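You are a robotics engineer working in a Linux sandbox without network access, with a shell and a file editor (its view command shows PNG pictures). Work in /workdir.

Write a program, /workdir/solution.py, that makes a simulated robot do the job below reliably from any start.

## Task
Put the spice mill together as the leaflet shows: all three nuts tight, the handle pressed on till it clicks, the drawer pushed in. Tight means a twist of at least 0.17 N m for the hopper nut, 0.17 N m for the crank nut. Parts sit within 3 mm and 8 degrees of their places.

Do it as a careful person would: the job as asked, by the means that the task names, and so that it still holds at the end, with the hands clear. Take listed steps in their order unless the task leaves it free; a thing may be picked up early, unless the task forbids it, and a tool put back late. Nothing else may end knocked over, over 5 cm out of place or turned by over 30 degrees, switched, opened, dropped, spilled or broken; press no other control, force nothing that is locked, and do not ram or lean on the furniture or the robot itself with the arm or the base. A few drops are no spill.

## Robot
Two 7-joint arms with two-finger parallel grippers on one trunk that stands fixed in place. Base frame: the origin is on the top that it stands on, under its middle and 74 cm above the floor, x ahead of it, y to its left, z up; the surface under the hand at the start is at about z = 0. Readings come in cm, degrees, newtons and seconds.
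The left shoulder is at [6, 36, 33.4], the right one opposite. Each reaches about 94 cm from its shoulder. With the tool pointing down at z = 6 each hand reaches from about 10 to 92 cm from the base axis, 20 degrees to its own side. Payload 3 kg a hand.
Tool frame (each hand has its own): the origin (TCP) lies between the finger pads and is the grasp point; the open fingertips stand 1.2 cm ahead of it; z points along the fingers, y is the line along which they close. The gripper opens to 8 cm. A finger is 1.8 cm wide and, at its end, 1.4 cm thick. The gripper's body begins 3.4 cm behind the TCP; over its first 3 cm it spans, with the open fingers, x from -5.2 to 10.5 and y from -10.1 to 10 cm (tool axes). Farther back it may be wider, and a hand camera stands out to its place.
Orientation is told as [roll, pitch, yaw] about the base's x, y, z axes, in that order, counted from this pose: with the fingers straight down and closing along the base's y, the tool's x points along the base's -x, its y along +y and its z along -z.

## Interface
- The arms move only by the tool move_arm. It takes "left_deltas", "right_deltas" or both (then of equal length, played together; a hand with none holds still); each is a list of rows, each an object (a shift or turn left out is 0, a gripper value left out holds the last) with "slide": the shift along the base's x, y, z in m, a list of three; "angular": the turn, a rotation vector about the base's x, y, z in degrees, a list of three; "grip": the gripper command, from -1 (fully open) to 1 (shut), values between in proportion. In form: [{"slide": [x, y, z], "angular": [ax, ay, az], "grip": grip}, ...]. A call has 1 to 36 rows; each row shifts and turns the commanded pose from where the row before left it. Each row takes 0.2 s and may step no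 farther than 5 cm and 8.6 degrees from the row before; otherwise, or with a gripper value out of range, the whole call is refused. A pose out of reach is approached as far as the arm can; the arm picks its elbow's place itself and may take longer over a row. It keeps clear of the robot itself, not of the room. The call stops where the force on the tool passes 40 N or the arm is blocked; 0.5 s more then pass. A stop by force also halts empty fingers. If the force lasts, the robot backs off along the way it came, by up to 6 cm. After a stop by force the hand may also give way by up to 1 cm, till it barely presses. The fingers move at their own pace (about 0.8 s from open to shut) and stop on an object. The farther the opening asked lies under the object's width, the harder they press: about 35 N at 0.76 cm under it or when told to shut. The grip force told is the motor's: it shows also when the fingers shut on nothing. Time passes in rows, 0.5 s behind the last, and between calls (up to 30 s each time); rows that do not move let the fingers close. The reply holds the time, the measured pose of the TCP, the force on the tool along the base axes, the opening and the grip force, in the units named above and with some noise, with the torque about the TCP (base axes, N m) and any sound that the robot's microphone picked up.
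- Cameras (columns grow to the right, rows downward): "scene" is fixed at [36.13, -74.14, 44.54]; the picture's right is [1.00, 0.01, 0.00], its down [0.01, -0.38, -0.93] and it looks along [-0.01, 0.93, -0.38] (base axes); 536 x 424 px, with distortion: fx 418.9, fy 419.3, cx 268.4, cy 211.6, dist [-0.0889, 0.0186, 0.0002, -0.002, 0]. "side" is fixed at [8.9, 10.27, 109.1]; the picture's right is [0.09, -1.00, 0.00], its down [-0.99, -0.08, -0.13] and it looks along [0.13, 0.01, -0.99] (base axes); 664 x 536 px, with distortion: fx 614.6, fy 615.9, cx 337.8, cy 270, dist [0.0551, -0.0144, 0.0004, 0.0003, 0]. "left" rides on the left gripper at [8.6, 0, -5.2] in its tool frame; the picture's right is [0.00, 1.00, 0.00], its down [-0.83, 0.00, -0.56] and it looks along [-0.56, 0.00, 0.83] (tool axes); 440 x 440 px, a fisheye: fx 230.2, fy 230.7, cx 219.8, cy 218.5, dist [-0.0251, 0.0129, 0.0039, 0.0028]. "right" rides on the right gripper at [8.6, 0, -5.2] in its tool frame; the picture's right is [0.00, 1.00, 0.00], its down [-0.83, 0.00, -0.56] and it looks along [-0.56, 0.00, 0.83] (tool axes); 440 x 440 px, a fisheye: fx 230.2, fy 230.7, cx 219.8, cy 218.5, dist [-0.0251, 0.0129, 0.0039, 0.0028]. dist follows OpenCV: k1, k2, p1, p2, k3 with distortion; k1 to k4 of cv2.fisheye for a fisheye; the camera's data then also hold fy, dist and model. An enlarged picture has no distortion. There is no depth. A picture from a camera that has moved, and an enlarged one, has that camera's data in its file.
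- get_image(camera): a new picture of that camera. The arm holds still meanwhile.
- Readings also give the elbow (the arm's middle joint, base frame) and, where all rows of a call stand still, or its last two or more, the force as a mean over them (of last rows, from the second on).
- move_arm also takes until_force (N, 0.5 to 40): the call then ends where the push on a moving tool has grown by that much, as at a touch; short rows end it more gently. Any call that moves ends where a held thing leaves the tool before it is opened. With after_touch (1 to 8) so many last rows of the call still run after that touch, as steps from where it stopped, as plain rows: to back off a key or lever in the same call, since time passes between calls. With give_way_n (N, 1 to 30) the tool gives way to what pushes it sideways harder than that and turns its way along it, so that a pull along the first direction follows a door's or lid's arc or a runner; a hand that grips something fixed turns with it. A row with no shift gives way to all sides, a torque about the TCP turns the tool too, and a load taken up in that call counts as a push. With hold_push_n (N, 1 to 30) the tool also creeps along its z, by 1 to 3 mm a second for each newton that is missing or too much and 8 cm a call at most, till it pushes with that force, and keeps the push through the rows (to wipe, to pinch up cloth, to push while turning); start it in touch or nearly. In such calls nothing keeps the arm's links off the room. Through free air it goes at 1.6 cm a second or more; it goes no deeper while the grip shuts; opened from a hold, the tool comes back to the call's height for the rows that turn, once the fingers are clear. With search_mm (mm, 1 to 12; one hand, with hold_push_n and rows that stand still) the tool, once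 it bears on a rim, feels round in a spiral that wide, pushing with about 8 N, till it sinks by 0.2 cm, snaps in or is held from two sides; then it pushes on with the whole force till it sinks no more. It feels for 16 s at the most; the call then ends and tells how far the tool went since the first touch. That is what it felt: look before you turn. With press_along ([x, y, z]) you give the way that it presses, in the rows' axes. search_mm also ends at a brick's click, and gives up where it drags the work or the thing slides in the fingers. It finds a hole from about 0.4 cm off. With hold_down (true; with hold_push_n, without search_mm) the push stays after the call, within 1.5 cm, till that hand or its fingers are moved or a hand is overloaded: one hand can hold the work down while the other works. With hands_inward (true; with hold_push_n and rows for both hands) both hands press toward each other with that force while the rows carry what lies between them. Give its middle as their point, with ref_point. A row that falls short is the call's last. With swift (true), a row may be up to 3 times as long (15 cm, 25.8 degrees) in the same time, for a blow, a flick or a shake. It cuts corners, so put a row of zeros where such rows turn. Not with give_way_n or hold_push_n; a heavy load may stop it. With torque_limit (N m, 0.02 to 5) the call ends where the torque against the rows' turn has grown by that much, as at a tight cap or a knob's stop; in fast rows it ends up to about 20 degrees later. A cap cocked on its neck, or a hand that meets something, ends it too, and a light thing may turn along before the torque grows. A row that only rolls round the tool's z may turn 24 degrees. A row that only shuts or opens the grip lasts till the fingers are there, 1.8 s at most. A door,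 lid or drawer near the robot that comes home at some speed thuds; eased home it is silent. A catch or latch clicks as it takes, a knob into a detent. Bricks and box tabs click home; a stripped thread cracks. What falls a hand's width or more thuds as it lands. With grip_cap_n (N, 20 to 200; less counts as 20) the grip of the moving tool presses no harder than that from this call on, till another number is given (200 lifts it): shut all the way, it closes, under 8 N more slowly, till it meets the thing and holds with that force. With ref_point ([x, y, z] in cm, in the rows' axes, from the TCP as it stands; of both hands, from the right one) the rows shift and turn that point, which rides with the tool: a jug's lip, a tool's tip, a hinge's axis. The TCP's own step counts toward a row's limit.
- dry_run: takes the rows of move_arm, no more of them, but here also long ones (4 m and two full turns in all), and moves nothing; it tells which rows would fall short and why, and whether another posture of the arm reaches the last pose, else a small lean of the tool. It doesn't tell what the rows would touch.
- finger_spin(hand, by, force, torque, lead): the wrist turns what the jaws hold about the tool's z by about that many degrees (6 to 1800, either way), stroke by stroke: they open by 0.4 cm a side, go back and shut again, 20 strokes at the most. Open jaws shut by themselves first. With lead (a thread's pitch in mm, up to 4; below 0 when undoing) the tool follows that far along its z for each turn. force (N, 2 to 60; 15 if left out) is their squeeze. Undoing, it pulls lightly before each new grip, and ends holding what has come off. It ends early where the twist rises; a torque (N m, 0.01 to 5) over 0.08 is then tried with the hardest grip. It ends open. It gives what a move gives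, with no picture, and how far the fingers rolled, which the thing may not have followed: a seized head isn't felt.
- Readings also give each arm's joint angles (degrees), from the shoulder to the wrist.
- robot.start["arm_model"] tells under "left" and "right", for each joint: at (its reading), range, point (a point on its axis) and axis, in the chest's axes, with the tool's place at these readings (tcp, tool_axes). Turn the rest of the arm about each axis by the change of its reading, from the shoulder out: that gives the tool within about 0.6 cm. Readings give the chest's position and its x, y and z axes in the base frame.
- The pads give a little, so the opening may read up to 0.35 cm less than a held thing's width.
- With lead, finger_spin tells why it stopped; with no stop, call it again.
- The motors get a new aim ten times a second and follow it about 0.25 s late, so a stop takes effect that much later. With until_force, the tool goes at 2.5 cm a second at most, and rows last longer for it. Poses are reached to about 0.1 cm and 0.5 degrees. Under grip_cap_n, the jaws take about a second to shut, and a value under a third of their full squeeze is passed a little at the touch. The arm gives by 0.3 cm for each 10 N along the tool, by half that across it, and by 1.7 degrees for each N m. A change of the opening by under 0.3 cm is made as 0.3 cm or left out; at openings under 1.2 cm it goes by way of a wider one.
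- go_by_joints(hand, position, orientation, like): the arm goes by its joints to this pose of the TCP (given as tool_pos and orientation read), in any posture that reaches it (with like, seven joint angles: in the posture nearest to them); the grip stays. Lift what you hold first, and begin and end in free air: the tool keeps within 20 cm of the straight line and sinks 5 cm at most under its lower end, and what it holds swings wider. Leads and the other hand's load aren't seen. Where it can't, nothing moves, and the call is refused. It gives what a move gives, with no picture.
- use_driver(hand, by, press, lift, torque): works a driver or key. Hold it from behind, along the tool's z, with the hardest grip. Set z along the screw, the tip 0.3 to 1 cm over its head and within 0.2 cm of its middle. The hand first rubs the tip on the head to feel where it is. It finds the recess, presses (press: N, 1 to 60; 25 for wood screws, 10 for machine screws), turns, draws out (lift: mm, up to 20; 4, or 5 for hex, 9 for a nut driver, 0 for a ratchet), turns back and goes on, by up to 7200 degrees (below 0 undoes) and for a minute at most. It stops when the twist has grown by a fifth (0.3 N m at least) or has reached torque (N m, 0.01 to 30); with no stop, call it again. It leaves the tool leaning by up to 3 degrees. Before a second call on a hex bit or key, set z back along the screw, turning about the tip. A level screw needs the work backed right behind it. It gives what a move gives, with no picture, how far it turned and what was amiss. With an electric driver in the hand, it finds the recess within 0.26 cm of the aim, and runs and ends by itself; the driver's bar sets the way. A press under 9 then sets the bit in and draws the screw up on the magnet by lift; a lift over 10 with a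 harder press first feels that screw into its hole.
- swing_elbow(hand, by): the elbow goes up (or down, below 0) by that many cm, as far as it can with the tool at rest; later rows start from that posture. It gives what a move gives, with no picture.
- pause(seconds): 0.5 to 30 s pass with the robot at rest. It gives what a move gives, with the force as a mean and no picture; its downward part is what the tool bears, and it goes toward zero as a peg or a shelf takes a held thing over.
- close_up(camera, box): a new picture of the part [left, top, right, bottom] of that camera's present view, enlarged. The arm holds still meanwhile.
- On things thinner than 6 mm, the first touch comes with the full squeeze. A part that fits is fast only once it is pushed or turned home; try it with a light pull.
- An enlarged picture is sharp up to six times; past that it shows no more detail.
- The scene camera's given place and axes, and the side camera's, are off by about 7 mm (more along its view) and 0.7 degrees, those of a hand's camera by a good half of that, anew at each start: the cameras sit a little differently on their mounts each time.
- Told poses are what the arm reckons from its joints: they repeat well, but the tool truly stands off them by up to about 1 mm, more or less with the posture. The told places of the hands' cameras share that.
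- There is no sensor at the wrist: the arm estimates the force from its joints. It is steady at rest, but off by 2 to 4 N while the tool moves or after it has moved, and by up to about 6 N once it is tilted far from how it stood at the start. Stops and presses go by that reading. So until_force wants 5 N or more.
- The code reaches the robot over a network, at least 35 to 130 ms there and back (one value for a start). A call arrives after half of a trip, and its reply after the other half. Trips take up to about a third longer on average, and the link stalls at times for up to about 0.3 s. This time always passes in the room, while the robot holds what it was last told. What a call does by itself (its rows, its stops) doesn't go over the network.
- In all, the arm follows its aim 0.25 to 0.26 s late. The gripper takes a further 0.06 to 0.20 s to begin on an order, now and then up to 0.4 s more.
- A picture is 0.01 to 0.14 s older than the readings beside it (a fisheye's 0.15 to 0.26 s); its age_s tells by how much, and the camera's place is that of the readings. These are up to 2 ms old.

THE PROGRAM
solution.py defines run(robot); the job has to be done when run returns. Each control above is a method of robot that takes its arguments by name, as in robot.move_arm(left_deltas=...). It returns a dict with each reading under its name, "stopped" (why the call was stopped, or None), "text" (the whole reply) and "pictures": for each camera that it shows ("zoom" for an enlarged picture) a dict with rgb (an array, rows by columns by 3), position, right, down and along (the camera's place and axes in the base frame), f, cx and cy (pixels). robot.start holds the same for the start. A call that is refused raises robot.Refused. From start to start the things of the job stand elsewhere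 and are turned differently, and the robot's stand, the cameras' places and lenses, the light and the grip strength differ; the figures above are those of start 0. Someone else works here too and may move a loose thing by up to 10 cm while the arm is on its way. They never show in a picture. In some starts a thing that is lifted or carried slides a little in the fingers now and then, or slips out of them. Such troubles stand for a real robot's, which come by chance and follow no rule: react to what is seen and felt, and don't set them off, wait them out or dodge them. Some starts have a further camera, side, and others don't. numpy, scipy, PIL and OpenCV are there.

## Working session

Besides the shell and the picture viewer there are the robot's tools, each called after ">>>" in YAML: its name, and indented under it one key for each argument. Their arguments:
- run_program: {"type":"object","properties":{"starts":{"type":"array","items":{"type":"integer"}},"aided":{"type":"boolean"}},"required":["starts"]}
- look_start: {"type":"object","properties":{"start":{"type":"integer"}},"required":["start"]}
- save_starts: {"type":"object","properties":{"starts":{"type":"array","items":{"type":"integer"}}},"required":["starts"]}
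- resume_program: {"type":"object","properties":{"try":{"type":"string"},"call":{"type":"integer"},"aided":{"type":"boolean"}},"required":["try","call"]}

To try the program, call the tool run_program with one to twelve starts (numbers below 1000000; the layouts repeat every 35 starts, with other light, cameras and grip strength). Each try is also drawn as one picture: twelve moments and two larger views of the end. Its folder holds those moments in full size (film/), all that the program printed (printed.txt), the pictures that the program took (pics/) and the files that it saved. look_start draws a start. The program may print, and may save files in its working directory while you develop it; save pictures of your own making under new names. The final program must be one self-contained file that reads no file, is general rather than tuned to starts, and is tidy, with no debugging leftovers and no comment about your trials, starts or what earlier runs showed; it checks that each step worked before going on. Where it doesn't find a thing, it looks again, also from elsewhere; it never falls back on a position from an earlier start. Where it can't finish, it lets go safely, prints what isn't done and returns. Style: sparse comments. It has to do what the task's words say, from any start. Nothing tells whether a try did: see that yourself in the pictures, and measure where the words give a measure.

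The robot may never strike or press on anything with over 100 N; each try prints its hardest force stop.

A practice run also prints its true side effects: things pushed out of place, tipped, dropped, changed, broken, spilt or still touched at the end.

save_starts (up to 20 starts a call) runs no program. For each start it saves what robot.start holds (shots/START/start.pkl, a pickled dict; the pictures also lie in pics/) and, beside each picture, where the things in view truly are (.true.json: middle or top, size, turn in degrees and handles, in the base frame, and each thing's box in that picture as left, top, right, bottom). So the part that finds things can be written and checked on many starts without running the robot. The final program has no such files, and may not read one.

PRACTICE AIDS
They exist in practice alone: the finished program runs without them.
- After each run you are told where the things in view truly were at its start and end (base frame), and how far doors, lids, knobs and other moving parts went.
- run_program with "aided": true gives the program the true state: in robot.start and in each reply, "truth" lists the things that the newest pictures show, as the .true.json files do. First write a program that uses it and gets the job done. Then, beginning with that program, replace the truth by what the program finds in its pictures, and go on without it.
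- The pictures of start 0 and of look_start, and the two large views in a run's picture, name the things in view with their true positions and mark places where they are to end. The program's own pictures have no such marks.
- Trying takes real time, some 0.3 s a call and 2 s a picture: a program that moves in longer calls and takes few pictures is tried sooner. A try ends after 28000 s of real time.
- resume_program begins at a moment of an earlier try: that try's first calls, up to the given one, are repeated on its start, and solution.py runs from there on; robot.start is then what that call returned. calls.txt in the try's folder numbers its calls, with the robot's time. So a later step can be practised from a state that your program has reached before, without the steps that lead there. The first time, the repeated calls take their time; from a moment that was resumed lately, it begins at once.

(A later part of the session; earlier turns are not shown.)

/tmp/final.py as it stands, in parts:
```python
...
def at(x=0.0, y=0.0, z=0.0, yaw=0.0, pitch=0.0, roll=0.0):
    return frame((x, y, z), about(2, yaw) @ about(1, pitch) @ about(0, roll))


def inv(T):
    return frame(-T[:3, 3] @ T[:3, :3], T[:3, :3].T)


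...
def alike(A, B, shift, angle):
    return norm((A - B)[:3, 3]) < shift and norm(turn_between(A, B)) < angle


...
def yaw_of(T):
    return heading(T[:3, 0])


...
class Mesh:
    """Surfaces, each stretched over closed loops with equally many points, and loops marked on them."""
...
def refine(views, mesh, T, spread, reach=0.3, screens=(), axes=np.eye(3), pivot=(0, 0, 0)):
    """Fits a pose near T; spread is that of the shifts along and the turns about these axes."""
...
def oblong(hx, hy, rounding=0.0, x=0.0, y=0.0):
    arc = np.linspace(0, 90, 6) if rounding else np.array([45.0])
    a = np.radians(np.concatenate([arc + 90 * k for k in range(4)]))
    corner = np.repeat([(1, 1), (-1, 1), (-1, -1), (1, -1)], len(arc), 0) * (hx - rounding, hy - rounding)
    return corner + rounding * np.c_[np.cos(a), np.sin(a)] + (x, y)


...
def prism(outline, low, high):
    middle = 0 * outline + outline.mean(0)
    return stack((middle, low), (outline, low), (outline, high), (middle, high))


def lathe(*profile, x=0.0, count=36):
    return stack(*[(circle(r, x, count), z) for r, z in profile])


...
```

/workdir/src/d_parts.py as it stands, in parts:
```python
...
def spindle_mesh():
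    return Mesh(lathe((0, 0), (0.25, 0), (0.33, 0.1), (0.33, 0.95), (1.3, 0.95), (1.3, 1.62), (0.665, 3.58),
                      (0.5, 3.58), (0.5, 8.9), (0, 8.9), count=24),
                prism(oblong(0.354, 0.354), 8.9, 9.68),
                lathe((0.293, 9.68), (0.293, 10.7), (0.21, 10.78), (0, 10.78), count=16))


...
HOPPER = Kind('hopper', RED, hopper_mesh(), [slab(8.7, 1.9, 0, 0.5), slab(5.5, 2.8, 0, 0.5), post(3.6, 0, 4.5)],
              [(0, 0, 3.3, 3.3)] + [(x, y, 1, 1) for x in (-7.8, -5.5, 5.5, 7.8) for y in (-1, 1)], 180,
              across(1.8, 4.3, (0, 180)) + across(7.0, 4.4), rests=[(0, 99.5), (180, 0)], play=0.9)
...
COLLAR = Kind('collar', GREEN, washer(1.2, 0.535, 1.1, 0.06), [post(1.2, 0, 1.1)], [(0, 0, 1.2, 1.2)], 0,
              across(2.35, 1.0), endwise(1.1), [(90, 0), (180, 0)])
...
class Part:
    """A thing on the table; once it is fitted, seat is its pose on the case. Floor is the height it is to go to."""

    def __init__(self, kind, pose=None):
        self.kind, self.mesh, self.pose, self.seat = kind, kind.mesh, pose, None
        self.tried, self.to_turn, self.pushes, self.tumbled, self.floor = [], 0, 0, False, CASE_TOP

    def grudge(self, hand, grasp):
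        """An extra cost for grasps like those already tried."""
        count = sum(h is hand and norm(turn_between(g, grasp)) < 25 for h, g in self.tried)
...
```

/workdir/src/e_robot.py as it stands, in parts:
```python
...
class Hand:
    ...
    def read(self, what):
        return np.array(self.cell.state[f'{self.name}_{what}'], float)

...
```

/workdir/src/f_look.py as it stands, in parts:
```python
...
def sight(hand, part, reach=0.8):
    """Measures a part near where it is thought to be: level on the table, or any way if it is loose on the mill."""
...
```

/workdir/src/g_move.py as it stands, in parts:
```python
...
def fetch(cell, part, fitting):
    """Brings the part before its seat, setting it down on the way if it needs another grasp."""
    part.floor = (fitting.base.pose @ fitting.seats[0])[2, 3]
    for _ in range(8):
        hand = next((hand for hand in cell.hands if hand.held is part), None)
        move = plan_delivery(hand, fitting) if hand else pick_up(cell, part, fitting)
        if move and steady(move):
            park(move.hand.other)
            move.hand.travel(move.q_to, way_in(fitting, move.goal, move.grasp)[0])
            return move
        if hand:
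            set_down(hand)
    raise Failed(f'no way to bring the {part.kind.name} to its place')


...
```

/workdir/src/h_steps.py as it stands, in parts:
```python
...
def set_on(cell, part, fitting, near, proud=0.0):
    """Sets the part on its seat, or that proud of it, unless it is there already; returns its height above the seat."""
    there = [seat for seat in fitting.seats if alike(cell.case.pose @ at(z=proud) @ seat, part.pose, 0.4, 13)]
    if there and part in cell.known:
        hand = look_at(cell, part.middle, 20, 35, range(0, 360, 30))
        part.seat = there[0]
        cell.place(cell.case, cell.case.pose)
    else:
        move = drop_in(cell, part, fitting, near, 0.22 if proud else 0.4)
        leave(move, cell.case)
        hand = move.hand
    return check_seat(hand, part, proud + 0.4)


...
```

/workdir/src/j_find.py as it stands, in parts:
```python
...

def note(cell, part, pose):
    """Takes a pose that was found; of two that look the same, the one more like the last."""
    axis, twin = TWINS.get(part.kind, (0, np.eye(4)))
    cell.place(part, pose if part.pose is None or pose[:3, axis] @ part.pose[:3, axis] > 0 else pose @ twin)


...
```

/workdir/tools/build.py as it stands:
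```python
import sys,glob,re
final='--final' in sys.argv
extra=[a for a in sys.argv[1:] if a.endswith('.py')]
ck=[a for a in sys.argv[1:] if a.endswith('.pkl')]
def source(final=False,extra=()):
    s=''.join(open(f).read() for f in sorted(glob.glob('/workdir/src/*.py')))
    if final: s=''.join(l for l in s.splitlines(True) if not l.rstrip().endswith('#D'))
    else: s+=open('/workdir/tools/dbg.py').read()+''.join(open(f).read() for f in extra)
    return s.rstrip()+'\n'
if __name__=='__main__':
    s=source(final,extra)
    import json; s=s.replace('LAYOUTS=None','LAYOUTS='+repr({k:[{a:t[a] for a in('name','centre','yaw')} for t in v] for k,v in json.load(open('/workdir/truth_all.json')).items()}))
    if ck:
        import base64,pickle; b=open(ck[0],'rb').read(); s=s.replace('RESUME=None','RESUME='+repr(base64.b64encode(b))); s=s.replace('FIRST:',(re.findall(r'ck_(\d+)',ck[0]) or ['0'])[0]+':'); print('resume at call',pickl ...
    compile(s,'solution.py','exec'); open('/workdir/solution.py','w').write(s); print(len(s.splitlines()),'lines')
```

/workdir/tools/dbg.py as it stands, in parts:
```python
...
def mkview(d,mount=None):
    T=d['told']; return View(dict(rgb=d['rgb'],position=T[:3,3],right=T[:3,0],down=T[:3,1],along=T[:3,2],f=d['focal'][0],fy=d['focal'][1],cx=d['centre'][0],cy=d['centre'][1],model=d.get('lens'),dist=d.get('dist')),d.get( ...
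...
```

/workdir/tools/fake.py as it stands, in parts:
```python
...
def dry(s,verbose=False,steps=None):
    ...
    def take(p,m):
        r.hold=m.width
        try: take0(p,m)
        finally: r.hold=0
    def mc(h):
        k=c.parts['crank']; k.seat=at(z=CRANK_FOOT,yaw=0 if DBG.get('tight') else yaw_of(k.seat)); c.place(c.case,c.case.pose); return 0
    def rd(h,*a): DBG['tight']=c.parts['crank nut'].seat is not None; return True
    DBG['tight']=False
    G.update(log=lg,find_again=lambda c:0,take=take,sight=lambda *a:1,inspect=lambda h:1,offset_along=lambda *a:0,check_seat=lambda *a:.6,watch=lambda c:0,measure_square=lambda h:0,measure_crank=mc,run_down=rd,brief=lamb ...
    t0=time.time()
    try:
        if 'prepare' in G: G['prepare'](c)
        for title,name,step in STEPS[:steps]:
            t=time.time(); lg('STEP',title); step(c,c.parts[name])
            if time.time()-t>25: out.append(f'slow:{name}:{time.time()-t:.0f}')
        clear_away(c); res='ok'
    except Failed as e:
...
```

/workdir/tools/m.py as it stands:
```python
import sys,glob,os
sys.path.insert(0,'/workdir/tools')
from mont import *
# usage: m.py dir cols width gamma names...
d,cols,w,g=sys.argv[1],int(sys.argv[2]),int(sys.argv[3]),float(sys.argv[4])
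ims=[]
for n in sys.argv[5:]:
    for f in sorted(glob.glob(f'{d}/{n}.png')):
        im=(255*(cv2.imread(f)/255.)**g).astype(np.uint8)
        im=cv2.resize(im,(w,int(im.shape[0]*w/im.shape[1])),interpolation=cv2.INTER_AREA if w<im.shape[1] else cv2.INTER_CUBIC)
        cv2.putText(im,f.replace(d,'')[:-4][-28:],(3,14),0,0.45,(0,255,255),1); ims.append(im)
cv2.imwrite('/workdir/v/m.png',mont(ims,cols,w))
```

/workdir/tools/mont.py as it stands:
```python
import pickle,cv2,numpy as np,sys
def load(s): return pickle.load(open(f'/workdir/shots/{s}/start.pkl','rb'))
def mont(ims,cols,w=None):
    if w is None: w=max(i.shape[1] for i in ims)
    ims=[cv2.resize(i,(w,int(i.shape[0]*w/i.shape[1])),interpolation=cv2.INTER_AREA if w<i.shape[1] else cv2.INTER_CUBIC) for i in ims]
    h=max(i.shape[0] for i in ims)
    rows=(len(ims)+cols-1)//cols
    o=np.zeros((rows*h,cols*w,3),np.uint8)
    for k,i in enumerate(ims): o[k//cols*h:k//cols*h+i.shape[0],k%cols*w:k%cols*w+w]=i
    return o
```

```bash
cd /workdir; grep -v "head pan" runs/072_start212/log.txt | grep -vE "twists|stroke|showing|inspect|aligned|gripped|WIDTH" | cut -c1-150 | head -170
```

```text
[0s #0] STEP second hopper nut tight
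[0s #0] fit plan hopper nut right 0.6 2.4 [0.  0.  1.4] ypr[140.   0.   0.]
[655s #428] sight hopper nut 0.77 [41.86 -1.77  0.  ] ypr[-30.   0.   0.] moved [-0.23  0.14  0.  ] ypr[0. 0. 0.]
[676s #441] TEST put 6 3.9
[676s #441] FAILED TEST dropped on top
[685s #448] found case 0.79 0.81 True [0.95 0.39 1.  ]  [27. 17.]
[690s #451] sight hopper nut 0.18 [23.46 22.46 17.83] ypr[29.5 15.8 -4. ] moved [-0.94 -0.15 -0.3 ] ypr[-0.5 15.8 -4. ]
[699s #461] found hopper nut 0.64 0.5 True [1.   0.87 0.08]  [21. 21.]
[699s #462] sight hopper nut 0.84 [21.4  21.17  8.16] ypr[-1.9 -1.1  0.4] moved [ 0.13  0.15 -0.97] ypr[ 0.  -1.1  0.4]
[699s #462] mouth 0.05499999999999983
[699s #462] squeeze 0.4
[699s #462] squeeze 0.8
[699s #462] squeeze 1.2000000000000002
[699s #462] FAILED no way to take the hopper nut
[737s #470] found case 0.79 0.8 True [0.95 0.39 1.  ]  [27. 17.]
[745s #475] sight hopper nut 0.84 [21.19 21.2   8.51] ypr[-1.8  1.1  1.2] moved [-0.2   0.03  0.35] ypr[0.  2.2 0.8]
[745s #475] mouth 0.04749999999999982
[745s #475] shift hopper nut right 3.03 [21.22 21.16 10.36] ypr[-1.8  1.1  1.2] [42.  0.  0.] ypr[-30.   0.   0.]
[766s #481] sight hopper nut 0.77 [21.37 21.07  8.62] ypr[-1.9  0.2 -0.2] moved [ 0.18 -0.12  0.12] ypr[ 0.  -0.8 -1.3]
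[766s #481] mouth 0.039999999999999813
[787s #496] put pos[42.05, -0.05, 1.89] o[0.3, 0.0, -30.3] F[-1.2, 0.5, 3.7] M[-0.19, -0.08, 0.18] w2.34 g42.8
[790s #498] fit plan hopper nut right 0.64 2.4 [0.  0.  1.4] ypr[100.   0.   0.]
[795s #502] sight hopper nut 0.76 [41.95  0.16  0.  ] ypr[-30.   0.   0.] moved [-0.12  0.12  0.  ] ypr[0. 0. 0.]
[795s #502] mouth 0.03749999999999981
[811s #516] sight case 0.66 [27.35 17.47  0.02] ypr[116.6   0.    0. ] moved [ 0.09 -0.    0.02] ypr[-0.2  0.   0. ]
[815s #521] sight case 0.63 [27.38 17.47  0.04] ypr[116.3   0.    0. ] moved [-0.01 -0.03  0.02] ypr[-0.3  0.   0. ]
[819s #525] move_arm says ["stopped in row 5 (right hand): the force on the tool changed by as much as was asked; the commanded pose now lies on the r
[819s #525] lowered [-0.   -0.03  0.7 ] pos[30.48, 11.09, 11.72] o[-0.1, -0.3, 116.4] F[0.8, 1.5, 1.3] M[-0.39, -0.02, 0.1] w2.41 g42.9
[820s #526] felt {} [ 0.04 -0.08  0.08] pos[30.52, 11.04, 11.1] o[0.0, -0.2, 116.4] F[-0.3, -2.6, 7.7] M[-0.52, 0.02, 0.1] w2.41 g42.5
[825s #530] offset hopper nut 0.8 [ 0.   -0.05  0.59] ypr[-0.2  0.2  0.1]
[825s #530] FAILED TEST lost on seat
[834s #538] found case 0.78 0.78 True [1.   0.43 1.  ]  [27. 17.]
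[838s #541] sight hopper nut 0.09 [31.5  11.66 14.5 ] ypr[ 18.3 -16.6 -10.1] moved [-0.03  0.16 -0.64] ypr[  2.  -16.6 -10.1]
[854s #557] found hopper nut 0.55 0.73 True [1.   0.72 0.4 ]  [31. 11.]
[854s #558] sight hopper nut 0.85 [30.75 10.87  9.42] ypr[-2.  0.  0.] moved [-0.19  0.08  0.32] ypr[0. 0. 0.]
[854s #558] mouth 0.05999999999999983
[858s #561] offset hopper nut 0.83 [ 0.12 -0.04  0.57] ypr[-0.4  0.1  0. ]
[864s #565] sight case 0.75 [27.44 17.36  0.  ] ypr[116.6   0.    0. ] moved [-0.07 -0.06  0.  ] ypr[-0.2  0.   0. ]
[1056s #680] sight case 0.78 [27.48 17.34 -0.01] ypr[117.   0.   0.] moved [-0.04 -0.02 -0.01] ypr[0.4 0.  0. ]
[1056s #681] offset hopper nut 0.8 [ 0.05 -0.06 -0.03] ypr[-0.2  0.   0.5]
[1057s #682] CHECKPOINT 6
[1057s #682] STEP collar on the spindle
[1057s #682] fit plan collar left 1.37 2.35 [0.09 0.08 1.64] ypr[40. 20.  0.]
[1066s #688] sight collar 0.77 [24.22 55.71  0.  ] ypr[-1.2  0.   0. ] moved [ 0.06 -0.06  0.  ] ypr[0. 0. 0.]
[1086s #700] TEST put 6 -3.9
[1086s #700] FAILED TEST dropped on top
[1092s #706] found case 0.79 0.79 True [1.   0.39 1.  ]  [27. 17.]
[1107s #719] found collar 0.56 0.78 True [1.   0.76 0.4 ]  [28. 24.]
[1107s #720] sight collar 0.84 [28.51 24.58  8.23] ypr[ 1.  -0.2  2.5] moved [ 0.16  0.15 -0.37] ypr[ 0.2 -0.2  2.5]
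[1107s #720] mouth 0.04999999999999982
[1107s #720] squeeze 0.4
[1107s #720] squeeze 0.8
[1107s #720] squeeze 1.2000000000000002
[1107s #720] FAILED no way to take the collar
[1144s #726] found case 0.79 0.78 True [0.97 0.39 1.  ]  [27. 17.]
[1153s #731] sight collar 0.78 [28.26 24.42  8.75] ypr[ 1.1  0.5 -0.7] moved [-0.25 -0.14  0.53] ypr[ 0.   0.7 -3.3]
[1153s #731] mouth 0.03249999999999981
[1153s #731] fit plan collar right 2.66 2.35 [-0.    0.    1.35] ypr[-140.    0.    0.]
[1163s #736] sight collar 0.8 [28.31 24.45  8.79] ypr[ 1.1 -0.1  0.2] moved [0.04 0.03 0.03] ypr[ 0.  -0.6  1. ]
[1163s #736] mouth 0.0249999999999998
[1176s #746] sight case 0.76 [27.4  17.4   0.01] ypr[117.1   0.    0. ] moved [0.03 0.04 0.01] ypr[0. 0. 0.]
[1182s #754] sight case 0.73 [27.38 17.38  0.02] ypr[117.   0.   0.] moved [-0.02  0.03  0.01] ypr[0. 0. 0.]
[1189s #758] move_arm says ["stopped in row 23 (right hand): the force on the tool changed by as much as was asked; the commanded pose now lies on the
[1189s #758] lowered [0.08 0.02 0.17] pos[27.47, 17.33, 14.64] o[0.2, 0.0, -163.2] F[0.3, 2.4, 3.1] M[-0.42, -0.02, 0.07] w2.15 g43.3
[1193s #762] offset collar 0.79 [0.11 0.07 0.15] ypr[ 0.1  0.7 -0.2]
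[1193s #762] FAILED TEST lost on seat
[1203s #770] found case 0.77 0.77 True [0.96 0.43 1.  ]  [27. 17.]
[1228s #788] found collar 0.64 0.75 True [1.   0.78 0.34]  [28. 17.]
[1228s #789] sight collar 0.78 [27.45 17.39 13.3 ] ypr[-1.7  0.1  0.1] moved [-0.1  -0.01  0.2 ] ypr[0.  0.1 0.1]
[1228s #789] mouth 0.042499999999999816
[1236s #793] offset collar 0.74 [ 0.04 -0.05  0.22] ypr[ 0.   0.  -0.5]
[1237s #794] CHECKPOINT 7
[1237s #794] STEP crank on the square
[1240s #797] square 0.41 2.2
[1240s #797] push crank left [ 17.3  -26.01   1.75] ypr[-150.  -32.    0.] [ 20.8  -32.07   1.75] ypr[-150.  -32.    0.]
[1296s #810] found case 0.75 0.78 True [1.   0.44 1.  ]  [27. 17.]
[1312s #818] found crank 0.44 0.6 True [1. 1. 1.]  [ 23. -30.]
[1312s #818] push crank left [ 19.8  -33.35   1.75] ypr[180. -32.   0.] [ 26.8  -33.35   1.75] ypr[180. -32.   0.]
[1363s #823] move_arm says ["stopped in row 10 (left hand): the force on the tool changed by as much as was asked; the commanded pose now lies on the 
[1373s #830] found case 0.75 0.78 True [1.   0.44 1.  ]  [27. 17.]
[1400s #841] found crank 0.65 0.53 True [1. 1. 1.]  [ 24. -30.]
[1400s #841] push crank right [ 21.42 -33.38   1.75] ypr[ 0. 45.  0.] [ 28.42 -33.38   1.75] ypr[ 0. 45.  0.]
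[1455s #852] found case 0.76 0.77 True [1.   0.43 1.  ]  [27. 17.]
[1462s #857] found crank 0.4 0.6 True [1. 1. 1.]  [ 30. -30.]
[1462s #857] fit plan crank left 2.86 1.78 [1.6 0.  1.4] ypr[0. 0. 0.]
[1480s #863] sight crank 0.69 [ 29.63 -29.82   0.  ] ypr[-88.5   0.    0. ] moved [ 0.04  0.1  -0.  ] ypr[-0.2  0.   0. ]
[1498s #877] sight case 0.76 [27.48 17.34 -0.01] ypr[117.   0.   0.] moved [-0.09 -0.   -0.01] ypr[-0.1  0.   0. ]
[1503s #885] sight case 0.74 [27.48 17.33 -0.02] ypr[116.9   0.    0. ] moved [-0.01  0.01 -0.01] ypr[-0.1  0.   0. ]
[1509s #889] move_arm says ["stopped in row 13 (left hand): the force on the tool changed by as much as was asked; the commanded pose now lies on the 
[1509s #889] lowered [0.02 0.   0.52] pos[28.16, 15.94, 16.27] o[0.6, 0.6, -60.4] F[0.6, 0.9, 0.1] M[-0.21, -0.03, 0.03] w1.75 g43.1
[1511s #890] felt {} [ 0.02 -0.04  0.5 ] pos[28.16, 15.9, 16.25] o[0.7, 0.7, -60.4] F[1.5, 0.2, 6.3] M[0.04, 0.07, -0.02] w1.75 g43.1
[1516s #891] move_arm says ['the left tool went since the first touch: [0.02, 0.12, 0.04]', 'stopped in row 6 (left hand): it sank and bears again, or
[1516s #891] felt {'search_mm': 3} [0.01 0.08 0.57] pos[28.15, 16.02, 16.32] o[0.3, 0.3, -62.3] F[-0.8, -0.7, 0.8] M[0.07, -0.28, 0.06] w1.75 g42.4
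[1533s #892] move_arm says ['the left tool went since the first touch: [-0.15, -0.19, -0.07]']
[1533s #892] felt {'search_mm': 4} [-0.12 -0.14  0.44] pos[28.02, 15.8, 16.19] o[1.1, 0.6, -65.1] F[-0.1, 2.8, 7.8] M[-0.11, 0.03, -0.14] w1.75 g42.6
[1533s #892] FAILED the crank does not go in
[1543s #900] found case 0.76 0.79 True [1.   0.44 1.  ]  [27. 17.]
[1552s #903] REFUSED left it found no way there; nothing moved [ 18.4   5.9 -46.3 148.7 -71.5  12.9 -73.6] [  36.9   27.6  -70.4  161.7 -105.8  -27.7 
[1557s #907] move_arm says ['left hand out of reach, approached as far as the arm can: row 2 (row 2: joint 4 at its end (1 is at the shoulder); short 
[1557s #907] FAILED the left hand did not get there: out of reach
[1558s #908] REFUSED left it found no way there; nothing moved [  -9.8    2.8  -22.8  174.3  -48.1   -1.5 -158.3] [  36.9   27.6  -70.4  161.7 -105.8 
[1569s #917] move_arm says ["stopped in row 5 (left hand): the force on the tool changed by as much as was asked; the commanded pose now lies on the r
[1569s #917] put pos[29.93, 43.94, 1.37] o[0.1, 0.0, -179.9] F[-0.5, 0.0, 0.3] M[0.05, -0.09, -0.05] w1.75 g43.0
[1583s #926] found case 0.76 0.79 True [1.   0.44 1.  ]  [27. 17.]
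[1591s #931] found crank 0.59 0.69 True [1. 1. 1.]  [32. 44.]
[1604s #935] square 0.63 8.9
[1604s #935] shift crank left 1.62 [30.12 43.96  1.69] ypr[ 0. 30.  0.] [ 43.8  -26.89   0.  ] ypr[-120.    0.    0.]
[1614s #940] sight crank 0.78 [31.58 43.98  0.  ] ypr[-179.7    0.     0. ] moved [-0.04 -0.01 -0.  ] ypr[0.3 0.  0. ]
[1636s #955] put pos[43.2, -28.17, 1.68] o[0.7, 30.1, 59.9] F[-0.3, 0.7, 0.0] M[-0.06, -0.23, 0.1] w1.75 g42.9
[1639s #957] fit plan crank right 0.67 1.78 [1.6 0.  1.4] ypr[180.   0.   0.]
[1649s #964] sight crank 0.67 [ 43.98 -26.79   0.  ] ypr[-119.8    0.     0. ] moved [-0.18  0.11  0.  ] ypr[0.2 0.  0. ]
[1663s #975] sight case 0.73 [27.43 17.38  0.01] ypr[117.1   0.    0. ] moved [-0.02  0.02  0.01] ypr[0.1 0.  0. ]
[1668s #982] sight case 0.74 [27.45 17.38 -0.01] ypr[117.2   0.    0. ] moved [-0.02 -0.02 -0.02] ypr[0. 0. 0.]
[1676s #988] move_arm says ["stopped in row 15 (right hand): the force on the tool changed by as much as was asked; the commanded pose now lies on the
[1676s #988] lowered [0.02 0.03 0.11] pos[28.31, 16.21, 15.73] o[-0.2, -0.6, 128.2] F[0.0, 2.4, 1.2] M[-0.36, -0.07, 0.09] w1.72 g43.1
[1681s #993] crank 0.77 [ 0.01 -0.03  0.2 ] ypr[-168.7    8.5    0.4]
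[1683s #994] CHECKPOINT 8
[1683s #994] STEP crank nut tight
[1683s #994] fit plan crank nut right 1.54 2.4 [0.  0.  1.4] ypr[100.   0.   0.]
[1690s #1000] sight crank nut 0.75 [34.47  4.77 -0.  ] ypr[-0.9  0.   0. ] moved [-0.05  0.09  0.  ] ypr[0. 0. 0.]
[1713s #1014] TEST put 6 3.9
[1713s #1014] FAILED TEST dropped on top
[1722s #1021] found case 0.71 0.72 True [0.95 0.38 1.  ]  [27. 17.]
[1727s #1024] sight crank nut 0.21 [23.8  22.52 17.74] ypr[ 29.6 -10.8   3.6] moved [-0.59 -0.14 -0.35] ypr[ -0.4 -10.8   3.6]
[1737s #1034] found crank nut 0.65 0.73 True [1.   0.69 0.04]  [21. 21.]
[1737s #1035] sight crank nut 0.75 [21.37 20.84  8.62] ypr[ 1.3  0.8 -0.5] moved [-0.02 -0.01  0.02] ypr[ 0.   0.8 -0.5]
[1737s #1035] shift crank nut right 2.74 [21.41 20.86 11.17] ypr[ 1.3  0.8 -0.5] [ 42. -26.   0.] ypr[-60.   0.   0.]
[1764s #1041] sight crank nut 0.56 [21.22 20.83  9.18] ypr[  1.2 -11.9   0. ] moved [-0.16 -0.01  0.56] ypr[ -0.2 -12.7   0.4]
[1772s #1046] FAILED the fingers missed the crank nut
[1779s #1054] found case 0.73 0.73 True [0.94 0.37 1.  ]  [27. 17.]
[1787s #1058] sight crank nut 0.76 [21.31 20.65  8.53] ypr[ 1.2  0.9 -0.5] moved [-0.05 -0.18 -0.65] ypr[ 0.  12.8 -0.4]
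[1787s #1058] fit plan crank nut right 2.85 2.4 [0.   0.   1.35] ypr[180.   0.   0.]
[1792s #1062] sight crank nut 0.81 [21.29 20.52  8.56] ypr[ 1.2 -0.1 -0.7] moved [-0.03 -0.13  0.03] ypr[ 0.  -1.  -0.2]
[1804s #1071] sight case 0.72 [27.43 17.41  0.01] ypr[117.1   0.    0. ] moved [0.03 0.01 0.01] ypr[0. 0. 0.]
[1808s #1076] sight case 0.73 [27.44 17.43  0.02] ypr[117.2   0.    0. ] moved [ 0.01 -0.02  0.01] ypr[0.1 0.  0. ]
[1814s #1082] move_arm says ["stopped in row 8 (right hand): the force on the tool changed by as much as was asked; the commanded pose now lies on the
[1814s #1082] lowered [-0.07  0.03  0.14] pos[27.4, 17.4, 17.18] o[0.6, 0.3, 137.5] F[-1.5, 1.5, -3.6] M[-0.35, 0.39, -0.07] w2.38 g42.5
[1818s #1086] offset crank nut 0.72 [-0.   -0.07  0.55] ypr[ 0.3 -0.4  0.1]
[1818s #1086] FAILED TEST lost on seat
[1824s #1091] found case 0.7 0.71 True [0.99 0.4  1.  ]  [27. 17.]
[1846s #1106] found crank nut 0.4 0.31 True [0.75 0.89 1.  ]  [45. 16.]
[1851s #1110] found crank nut 0.66 0.49 True [1.   0.83 0.59]  [28. 17.]
[1851s #1111] found crank nut 0.66 0.49 True [1.   0.83 0.6 ]  [28. 17.]
[1864s #1116] found crank nut 0.68 0.45 True [1.   0.81 0.14]  [27. 18.]
[1864s #1117] found crank nut 0.67 0.44 True [1.   0.81 0.14]  [27. 18.]
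[1864s #1118] found crank nut 0.39 0.6 True [1.   0.81 0.16]  [26. 21.]
[1864s #1119] sight crank nut 0.68 [25.87 20.89  9.42] ypr[-159.2   83.3   87. ] moved [ 0.41 -0.02  0.26] ypr[ 6.7  0.3 -5.5]
[1864s #1119] squeeze 0.4
[1864s #1119] squeeze 0.8
[1864s #1119] squeeze 1.2000000000000002
[1864s #1119] FAILED no way to take the crank nut
[1908s #1128] found case 0.7 0.71 True [0.95 0.4  1.  ]  [27. 17.]
[1916s #1133] sight crank nut 0.0 [26.08 20.37  9.12] ypr[171.4  76.6  42. ] moved [ 0.3  -0.02 -0.56] ypr[  4.7  -6.8 -16.3]
[1933s #1145] found crank nut 0.67 0.48 True [1.   0.83 0.59]  [28. 17.]
[1944s #1150] found crank nut 0.67 0.45 True [1.   0.8  0.13]  [27. 18.]
[1954s #1155] found crank nut 0.73 0.5 True [1.   0.74 0.17]  [28. 17.]
[1954s #1155] FAILED no way to take the crank nut
[1974s #1163] found case 0.7 0.71 True [0.95 0.4  1.  ]  [27. 17.]
[1985s #1168] sight crank nut 0.0 [26.4  20.79  8.93] ypr[118.7  76.8   4.1] moved [ 0.43 -0.5  -0.31] ypr[ -5.6 -12.8  -0.9]
[2001s #1180] found crank nut 0.67 0.49 True [1.   0.81 0.6 ]  [28. 17.]
[2012s #1185] found crank nut 0.69 0.46 True [1.   0.83 0.15]  [27. 18.]
[2012s #1186] found crank nut 0.38 0.62 True [1.   0.81 0.18]  [26. 21.]
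[2012s #1187] sight crank nut 0.69 [26.06 20.37 10.24] ypr[-145.1   83.   101.5] moved [-0.41  0.02 -0.26] ypr[6.9 1.2 1.4]
[2012s #1187] tip crank nut right [28.71 41.59  1.21] ypr[150.  55.   0.]
[2012s #1187] shift crank nut right 1.59 [25.68 21.36 10.56] ypr[114.7  11.3   7. ] [28.71 41.59  1.21] ypr[150.  55.   0.]
[2023s #1191] sight crank nut 0.09 [25.83 20.02  9.93] ypr[132.1  80.4   1.8] moved [ 0.35  0.31 -0.22] ypr[ -3.7 -10.5 -17. ]
[2023s #1191] FAILED the crank nut is not where it was
[2036s #1201] found case 0.7 0.72 True [0.95 0.4  1.  ]  [27. 17.]
[2045s #1206] sight crank nut 0.15 [25.98 19.59 10.07] ypr[-177.1   69.6   67.4] moved [ 0.23  0.36 -0.67] ypr[12.4 -8.3 -3.7]
[2059s #1218] found crank nut 0.67 0.49 True [1.   0.81 0.59]  [28. 17.]
```

```bash
cd /workdir; for d in runs/062_* runs/070_* runs/071_*; do awk -v D=$(basename $d) '/STEP/{s=($0 ~ /crank on/)} s&&/ square /{q=q" "$4" "$5} s&&/ lowered /{x=$0; sub(/.*lowered /,"",x); sub(/\].*/,"",x); l=l" ["x"]"} s&&/ felt /{n++} s&&/ crank 0/{x=$0; sub(/.*crank /,"",x); c=x} END{print D, q, l, n, c}' $d/log.txt; done | cut -c1-170; python3 tools/m.py runs/072_start212 2 560 0.8 'd*_square'
```

```text
062_start105  0.58 4.6  [[-0.01 -0.03 -0.04]  0.72 [ 0.06  0.12 -0.01] ypr[2.1 7.  2.6]
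062_start106  0.47 1.8 0.53 13.6 0.47 77.2  [[-0.04 -0.02 -0.  ]  0.75 [ 0.09  0.11 -0.05] ypr[ 0.5 10.8  2. ]
062_start108  0.52 3.5  [[ 0.06 -0.02 -0.  ]  0.8 [ 0.02 -0.01  0.03] ypr[-86.7  10.7   0.3]
062_start116  0.47 -8.2  [[0.01 0.01 0.09]  0.82 [-0.03  0.05  0.21] ypr[-8.   8.   4.1]
062_start120  0.56 3.0 0.4 0.6  [[-0.05 -0.03  0.04]  0.74 [-0.04 -0.01  0.07] ypr[-86.6  10.   -0.9]
062_start127  0.62 -0.5  [[ 0.   -0.07  0.05]  0.76 [ 0.09  0.16 -0.02] ypr[-179.8    9.    -1.4]
062_start131  0.59 -0.5  [[-0.01  0.02  0.02]  0.68 [0.   0.15 0.04] ypr[88.8 10.9  0.3]
062_start134  0.59 1.5  [[-0.03  0.01 -0.01]  0.79 [-0.    0.08  0.07] ypr[91.6 11.1  0. ]
062_start136  0.57 0.3  [[0.03 0.01 0.03]  0.8 [-0.04 -0.    0.16] ypr[89.9  9.   0. ]
062_start137  0.58 98.3  [[0.01 0.01 0.01]  0.63 [-0.03 -0.1  -0.02] ypr[-80.9  10.9  -0.4]
070_start142  0.58 7.3  [[ 0.02 -0.    0.06]  0.69 [ 0.02 -0.12  0.05] ypr[-173.3   11.     3. ]
070_start152  0.59 3.3  [[ 0.02 -0.06  0.01]  0.8 [ 0.03 -0.12  0.02] ypr[ 3.8  9.  -3.3]
070_start156  0.52 1.0  [[-0.01 -0.05 -0.03]  0.65 [-0.04 -0.04  0.04] ypr[-88.6  10.8   0.8]
070_start157  0.48 2.4  [[0.   0.   0.14]  0.83 [ 0.04 -0.08  0.21] ypr[ 2.4  9.8 -5.3]
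070_start164  0.56 71.1  [[0.03 0.03 0.05]  0.86 [-0.01  0.05  0.17] ypr[72.8 10.3 -0.3]
070_start165  0.53 -1.4  [[-0.01 -0.02  0.01]  0.72 [-0.03 -0.05  0.07] ypr[179.   11.2   1.2]
070_start168  0.42 7.2  [[-0.03  0.03  0.02]  0.67 [-0.05  0.01  0.05] ypr[95.4 10.9  0.9]
070_start170  0.48 1.7  [[0.02 0.   0.06]  0.76 [-0.03 -0.    0.03] ypr[92.5 10.9  2.4]
070_start174  0.53 0.4  [[-0.04 -0.03 -0.03]  0.76 [-0.    0.02  0.04] ypr[-179.    10.6    0.8]
070_start197  0.53 -6.2  [[ 0.01 -0.03  0.04]  0.66 [0.13 0.23 0.03] ypr[175.    9.8  -2.1]
071_start186  0.58 5.6  [[ 0.05 -0.02  0.07]  0.76 [0.11 0.02 0.17] ypr[4.9 9.5 0.2]
071_start200  0.46 75.3 0.48 10.9  [[ 0.   -0.04  0.6 ] [[ 0.03 -0.02  0.  ] 2 0.78 [-0.05 -0.12 -0.05] ypr[175.3  10.5   2.7]
071_start201  0.61 0.8  [[ 0.01  0.04 -0.05]  0.75 [0.01 0.03 0.06] ypr[90.6 11.1  0. ]
071_start203  0.46 -1.1  [[ 0.01  0.   -0.01]  0.63 [-0.12  0.08 -0.02] ypr[88.1 10.1  1.6]
071_start204  0.59 2.2  [[0.01 0.   0.01]  0.8 [0.02 0.04 0.01] ypr[92.3 10.5  0. ]
071_start205  0.37 3.3  [[ 0.05 -0.    0.02]  0.81 [-0.03  0.    0.04] ypr[93.1 10.7  1. ]
071_start209  0.48 -0.8  [[ 0.04 -0.01 -0.06]  0.72 [-0.02 -0.12  0.03] ypr[179.4  11.1   1.1]
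071_start211  0.49 0.4  [[ 0.02 -0.04  0.02]  0.72 [0.07 0.09 0.07] ypr[-1.4 11.4  2.5]
071_start212    
071_start213  0.48 2.0  [[ 0.02 -0.04  0.52] 1 0.75 [ 0.04 -0.04  0.06] ypr[-89.5  11.4   1.8]
071_start224  0.53 -0.2  [[-0.01  0.01 -0.02]  0.7 [-0.01  0.02  0.07] ypr[89.6 10.8 -0.6]
071_start230  0.52 3.2  [[0.05 0.01 0.47] 1 0.7 [-0.12  0.07 -0.03] ypr[92.8 10.7  2.8]
```

View /workdir/v/m.png

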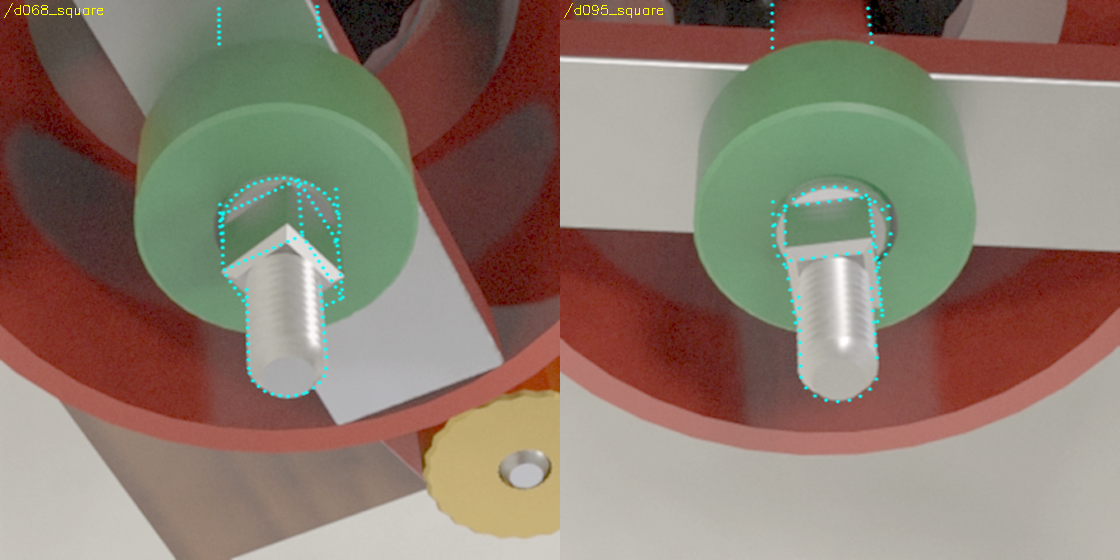

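```bash
cd /workdir; cat > /tmp/t.py <<'E'
from lib import *
fs=sorted(glob.glob('../runs/07*/d*_square.pkl'))
ds=[pickle.load(open(f,'rb')) for f in fs]
def mesh(top,half):
    return Mesh(lathe((0, 0), (0.25, 0), (0.33, 0.1), (0.33, 0.95), (1.3, 0.95), (1.3, 1.62), (0.665, 3.58),
                      (0.5, 3.58), (0.5, 8.9), (0, 8.9), count=24),
                prism(oblong(half, half), 8.9, top),
                lathe((0.293, top), (0.293, 10.7), (0.21, 10.78), (0, 10.78), count=16))
for top,half in [(9.68,.354),(9.6,.354),(9.55,.354),(9.5,.354),(9.45,.354),(9.4,.354),(9.55,.34),(9.55,.37)]:
    m=mesh(top,half); sc=[]; yy=[]
    for d in ds:
        v=mkview(d); T=d['poses'][0]; scr=[(COLLAR.mesh,T@at(z=13.1-5.47)),(HOPPER.mesh,T@at(z=8.6-5.47))]
        s,P=max((refine([v],m,T@at(yaw=y),(.05,.05,.05,0,0,10),.15,scr) for y in(-15,0,15)),key=best); sc.append(s); yy.append(yaw_of(inv(T)@P))
    print(top,half,np.round(np.mean(sc),3),np.round(np.min(sc),2),np.round(yy).astype(int))
E
cd tools; OMP_NUM_THREADS=1 PYTHONPATH=.:$PYTHONPATH python3 /tmp/t.py
```

```text
9.68 0.354 0.524 0.41 [ 0  0  0  0  0  0 -3  0  0  0  0  0  0  0  0 -1  0 -1  0  1  0  0  2  0]
9.6 0.354 0.551 0.44 [ 0  0  1  7  0  0 -4  1  0  0  0 17  5  0 -1 -1  0  0 -8  4  0  0 12  0]
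9.55 0.354 0.611 0.53 [ 0  0  1  0  0 -1 -4  1  1  0  0 16  0  0  0 -1  0  0  0 -1  0  0 13  0]
9.5 0.354 0.636 0.56 [ 0  0  1 -1  0  0 -3  1  1  0  0 16  0  0  1 -1  0 -1  0 -1  0  0 13  0]
9.45 0.354 0.59 0.49 [ 0  0  1 -1  0  0 -3  1  1  0  0 16  1  0  0 -1  0  0 -1 -1  0  1 13  0]
9.4 0.354 0.515 0.43 [-1 -1 -1  4 -1  1 -6  0  0  0  0 21  6  0  7 -1  1 -1  0 -4  4 11 12  0]
9.55 0.34 0.605 0.47 [ 0  0  1  1 -1  1 -4  1  0  1  0 16  0  0  5  1  0  0  1 -1  0  1 13 -1]
9.55 0.37 0.529 0.46 [ 0 -4 -1 -4  5  0 -4  1  1  0  0 17 -2 -3  0 -3  0  0 -1  0  1  0 11 -1]
```

```bash
cd /workdir; python3 - <<'E'
def sub(f, a, b):
    s=open(f).read(); assert s.count(a)==1,(f,a,s.count(a)); open(f,'w').write(s.replace(a,b))
sub('src/d_parts.py','prism(oblong(0.354, 0.354), 8.9, 9.68)','prism(oblong(0.35, 0.35), 8.9, 9.51)')
sub('src/d_parts.py','lathe((0.293, 9.68),','lathe((0.293, 9.51),')
sub('src/g_move.py','''    part.floor = (fitting.base.pose @ fitting.seats[0])[2, 3]
''','')
sub('src/h_steps.py','''    there = [seat for seat in fitting.seats if alike(''','''    part.floor = fitting.seats[0][2, 3] + proud
    there = [seat for seat in fitting.seats if alike(''')
sub('src/j_find.py','''                    note(cell, part, pose)
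                    return sight(hand, part, 1.2)
''','''                    return note(cell, part, pose)
''')
sub('src/d_parts.py','Floor is the height it is to go to.','Floor is the height it is set on at.')
E
sed -n '/2059s/,$p' runs/072_start212/log.txt | grep -v "head pan" | grep -vE "twists|stroke|showing|inspect|aligned|gripped|WIDTH" | cut -c1-150 | tail -42
```

```text
[2142s #1261] found crank nut 0.73 0.51 True [1.   0.68 0.17]  [28. 17.]
[2142s #1262] sight crank nut 0.79 [27.48 17.25 15.59] ypr[2.4 0.9 0.9] moved [-0.04  0.29  0.44] ypr[0.  0.9 0.9]
[2151s #1266] offset crank nut 0.72 [-0.02 -0.02  0.57] ypr[ 0.3  0.  -0.2]
[2155s #1269] crank 0.73 [ 0.04 -0.23 -0.06] ypr[-171.1    7.2    0.5]
[2155s #1269] stop left [32.4  22.36 14.1 ] ypr[45. 90.  0.] [-14.  32.   6. 129.  37. 104.  14.] 45 [27.45 17.41 16.85] ypr[120.   0.   0.]
[2176s #1278] sight case 0.7 [27.45 17.41 -0.  ] ypr[117.   0.   0.] moved [-0. -0. -0.] ypr[0. 0. 0.]
[2407s #1428] sight case 0.67 [27.44 17.41  0.01] ypr[117.   0.   0.] moved [0.   0.01 0.02] ypr[0. 0. 0.]
[2407s #1429] offset crank nut 0.66 [-0.03  0.06  0.05] ypr[ 0.5 -0.3 -1.1]
[2410s #1431] CHECKPOINT 9
[2410s #1431] STEP crank along the case
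[2417s #1437] crank 0.76 [ 0.06  0.03 -0.02] ypr[-50.9  -1.    0.4]
[2446s #1448] crank 0.6 [0.09 0.03 0.04] ypr[-0.6  0.5 -0.2]
[2448s #1449] CHECKPOINT 10
[2448s #1449] STEP handle pressed on
[2448s #1449] fit plan handle left 3.21 2.6 [-0.35  0.    2.3 ] ypr[180.  90.   0.]
[2459s #1455] sight handle 0.75 [ 34.15 -13.85   1.41] ypr[  42.2   88.4 -180. ] moved [ 0.08 -0.03 -0.04] ypr[ 0.  -2.4  0. ]
[2478s #1469] sight crank 0.77 [27.28 17.45 14.26] ypr[116.4   0.    0. ] moved [ 0.11  0.13 -0.11] ypr[0. 0. 0.]
[2480s #1473] sight crank 0.71 [27.23 17.45 14.24] ypr[115.9   0.    0. ] moved [ 0.02  0.04 -0.01] ypr[-0.5  0.   0. ]
[2488s #1479] pecked 0.01 pos[24.37, 24.11, 17.9] o[163.1, 88.4, -160.8] F[1.0, -0.4, 2.0] M[0.02, -0.35, -0.03] w2.48 g43.1
[2491s #1480] pressed 15 0.19 pos[24.38, 24.06, 17.38] o[167.3, 88.2, -156.5] F[1.4, -0.3, 14.6] M[-0.04, -0.43, -0.16] w2.48 g43.3
[2494s #1481] move_arm says ['heard: snap']
[2494s #1481] pressed 21 0.06 pos[24.37, 24.07, 17.25] o[174.3, 88.1, -149.5] F[1.8, 0.6, 20.8] M[-0.17, -0.46, -0.22] w2.48 g42.8
[2499s #1485] offset handle 0.81 [0.08 0.04 0.14] ypr[ 0.4 -0.5  0.5]
[2500s #1486] CHECKPOINT 11
[2500s #1486] STEP crank still along the case
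[2508s #1491] crank 0.71 [0.06 0.03 0.01] ypr[0.7 1.  0.2]
[2511s #1492] CHECKPOINT 12
[2511s #1492] STEP drawer pushed in
[2511s #1492] fit plan drawer right 2.95 0.4 [-4.03  2.13  2.6 ] ypr[-90.  30.   0.]
[2519s #1498] sight drawer 0.64 [20.03 -3.34 -0.  ] ypr[-95.9   0.    0. ] moved [ 0.06 -0.06  0.  ] ypr[-0.1  0.   0. ]
[2542s #1514] sight case 0.71 [27.49 17.41 -0.01] ypr[116.9   0.    0. ] moved [-0.01 -0.05 -0.03] ypr[-0.2  0.   0. ]
[2556s #1530] aim 0 0 0.75 [ 0.04 -0.07  0.04] ypr[0. 0. 0.]
[2565s #1535] pecked -0.13 pos[39.49, 18.96, 3.6] o[0.0, 29.9, 27.0] F[1.7, 2.9, 0.3] M[-0.21, 0.18, 0.18] w0.36 g42.3
[2568s #1537] slid [-0.02 -0.03 -0.01] pos[37.28, 17.78, 3.57] o[0.0, 29.9, 27.0] F[-0.4, 2.9, 1.3] M[-0.18, -0.02, 0.39] w0.36 g42.8
[2592s #1547] move_arm says ["stopped in row 6 (left hand): the force on the tool changed by as much as was asked; the commanded pose now lies on the 
[2592s #1547] closed 0.06874009429649097 pos[36.15, 21.74, 3.42] o[-0.3, 44.7, 26.8] F[0.4, -0.5, 1.0] M[0.1, -0.36, -0.08] w0.0 g33.5 [-0.   -9.75  3
[2605s #1555] sight case 0.75 [27.38 17.39  0.  ] ypr[117.   0.   0.] moved [0.03 0.11 0.01] ypr[0.1 0.  0. ]
[2605s #1556] offset drawer 0.67 [-0.04  0.11  0.01] ypr[-0.3 -0.3 -1.8]
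[2606s #1557] CHECKPOINT 13
[2606s #1557] STEP crank left along the case
[2611s #1561] crank 0.69 [ 0.07 -0.03  0.02] ypr[ 0.1  0.9 -0.2]
[2614s #1562] CHECKPOINT 14
```

```bash
cd /workdir; sed -i 's/check_seat=lambda \*a:.6,/check_seat=lambda *a:.6,aim_drawer=lambda h,x,z:c.case.pose@at(x,2-DRAWER_OUT,z)@DRAWER_SEAT@inv(h.grasp),/' tools/fake.py; cat tools/all.sh; bash tools/all.sh -x 2 11 34 5; python3 tools/build.py; cp -r src bak/src_073
```

```text
#!/bin/bash
# usage: all.sh flags starts...
f=$1; shift; a=(); b=(); i=0; for s in "$@"; do if (( i++ % 2 )); then b+=($s); else a+=($s); fi; done
cd /workdir/tools; export OMP_NUM_THREADS=1
python3 fake.py $f "${a[@]}" > /tmp/f0.txt 2>&1 & python3 fake.py $f "${b[@]}" > /tmp/f1.txt 2>&1; wait; sort -n /tmp/f0.txt /tmp/f1.txt | tr -d "'" | cut -c1-330
2 ok ["room([[39,19,117],[27,19,117],[27,17,117]],[hoppernut])", shift:hopper nut, room([[39,19,117],[27,19,117],[27,17,117]],[]), shift:hopper, shift:hopper nut, push:crank, shift:crank, slow:crank:33]  94s 3838deg
5 ok [shift:hopper nut, shift:crank, shift:handle]  35s 3883deg
11 ok ["room([[27,-1,-65],[33,-11,-90]],[hoppernut,crank,drawer])", shift:hopper nut, "room([[27,-1,-65],[33,-11,-90]],[crank,drawer])", shift:drawer, "room([[27,-1,-65],[33,-11,-90]],[crank])", push:crank, "room([[27,-1,-65],[33,-11,-90]],[crank])", shift:crank, room([[27,-1,-65],[33,-11,-90]],[]), slow:case:283, shift:handle, 
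34 ok ["room([[40,1,161],[38,-9,161]],[hoppernut])", shift:hopper nut, room([[40,1,161],[38,-9,161]],[]), shift:crank nut, handle~4.15, shift:drawer]  71s 3598deg
2693 lines
```

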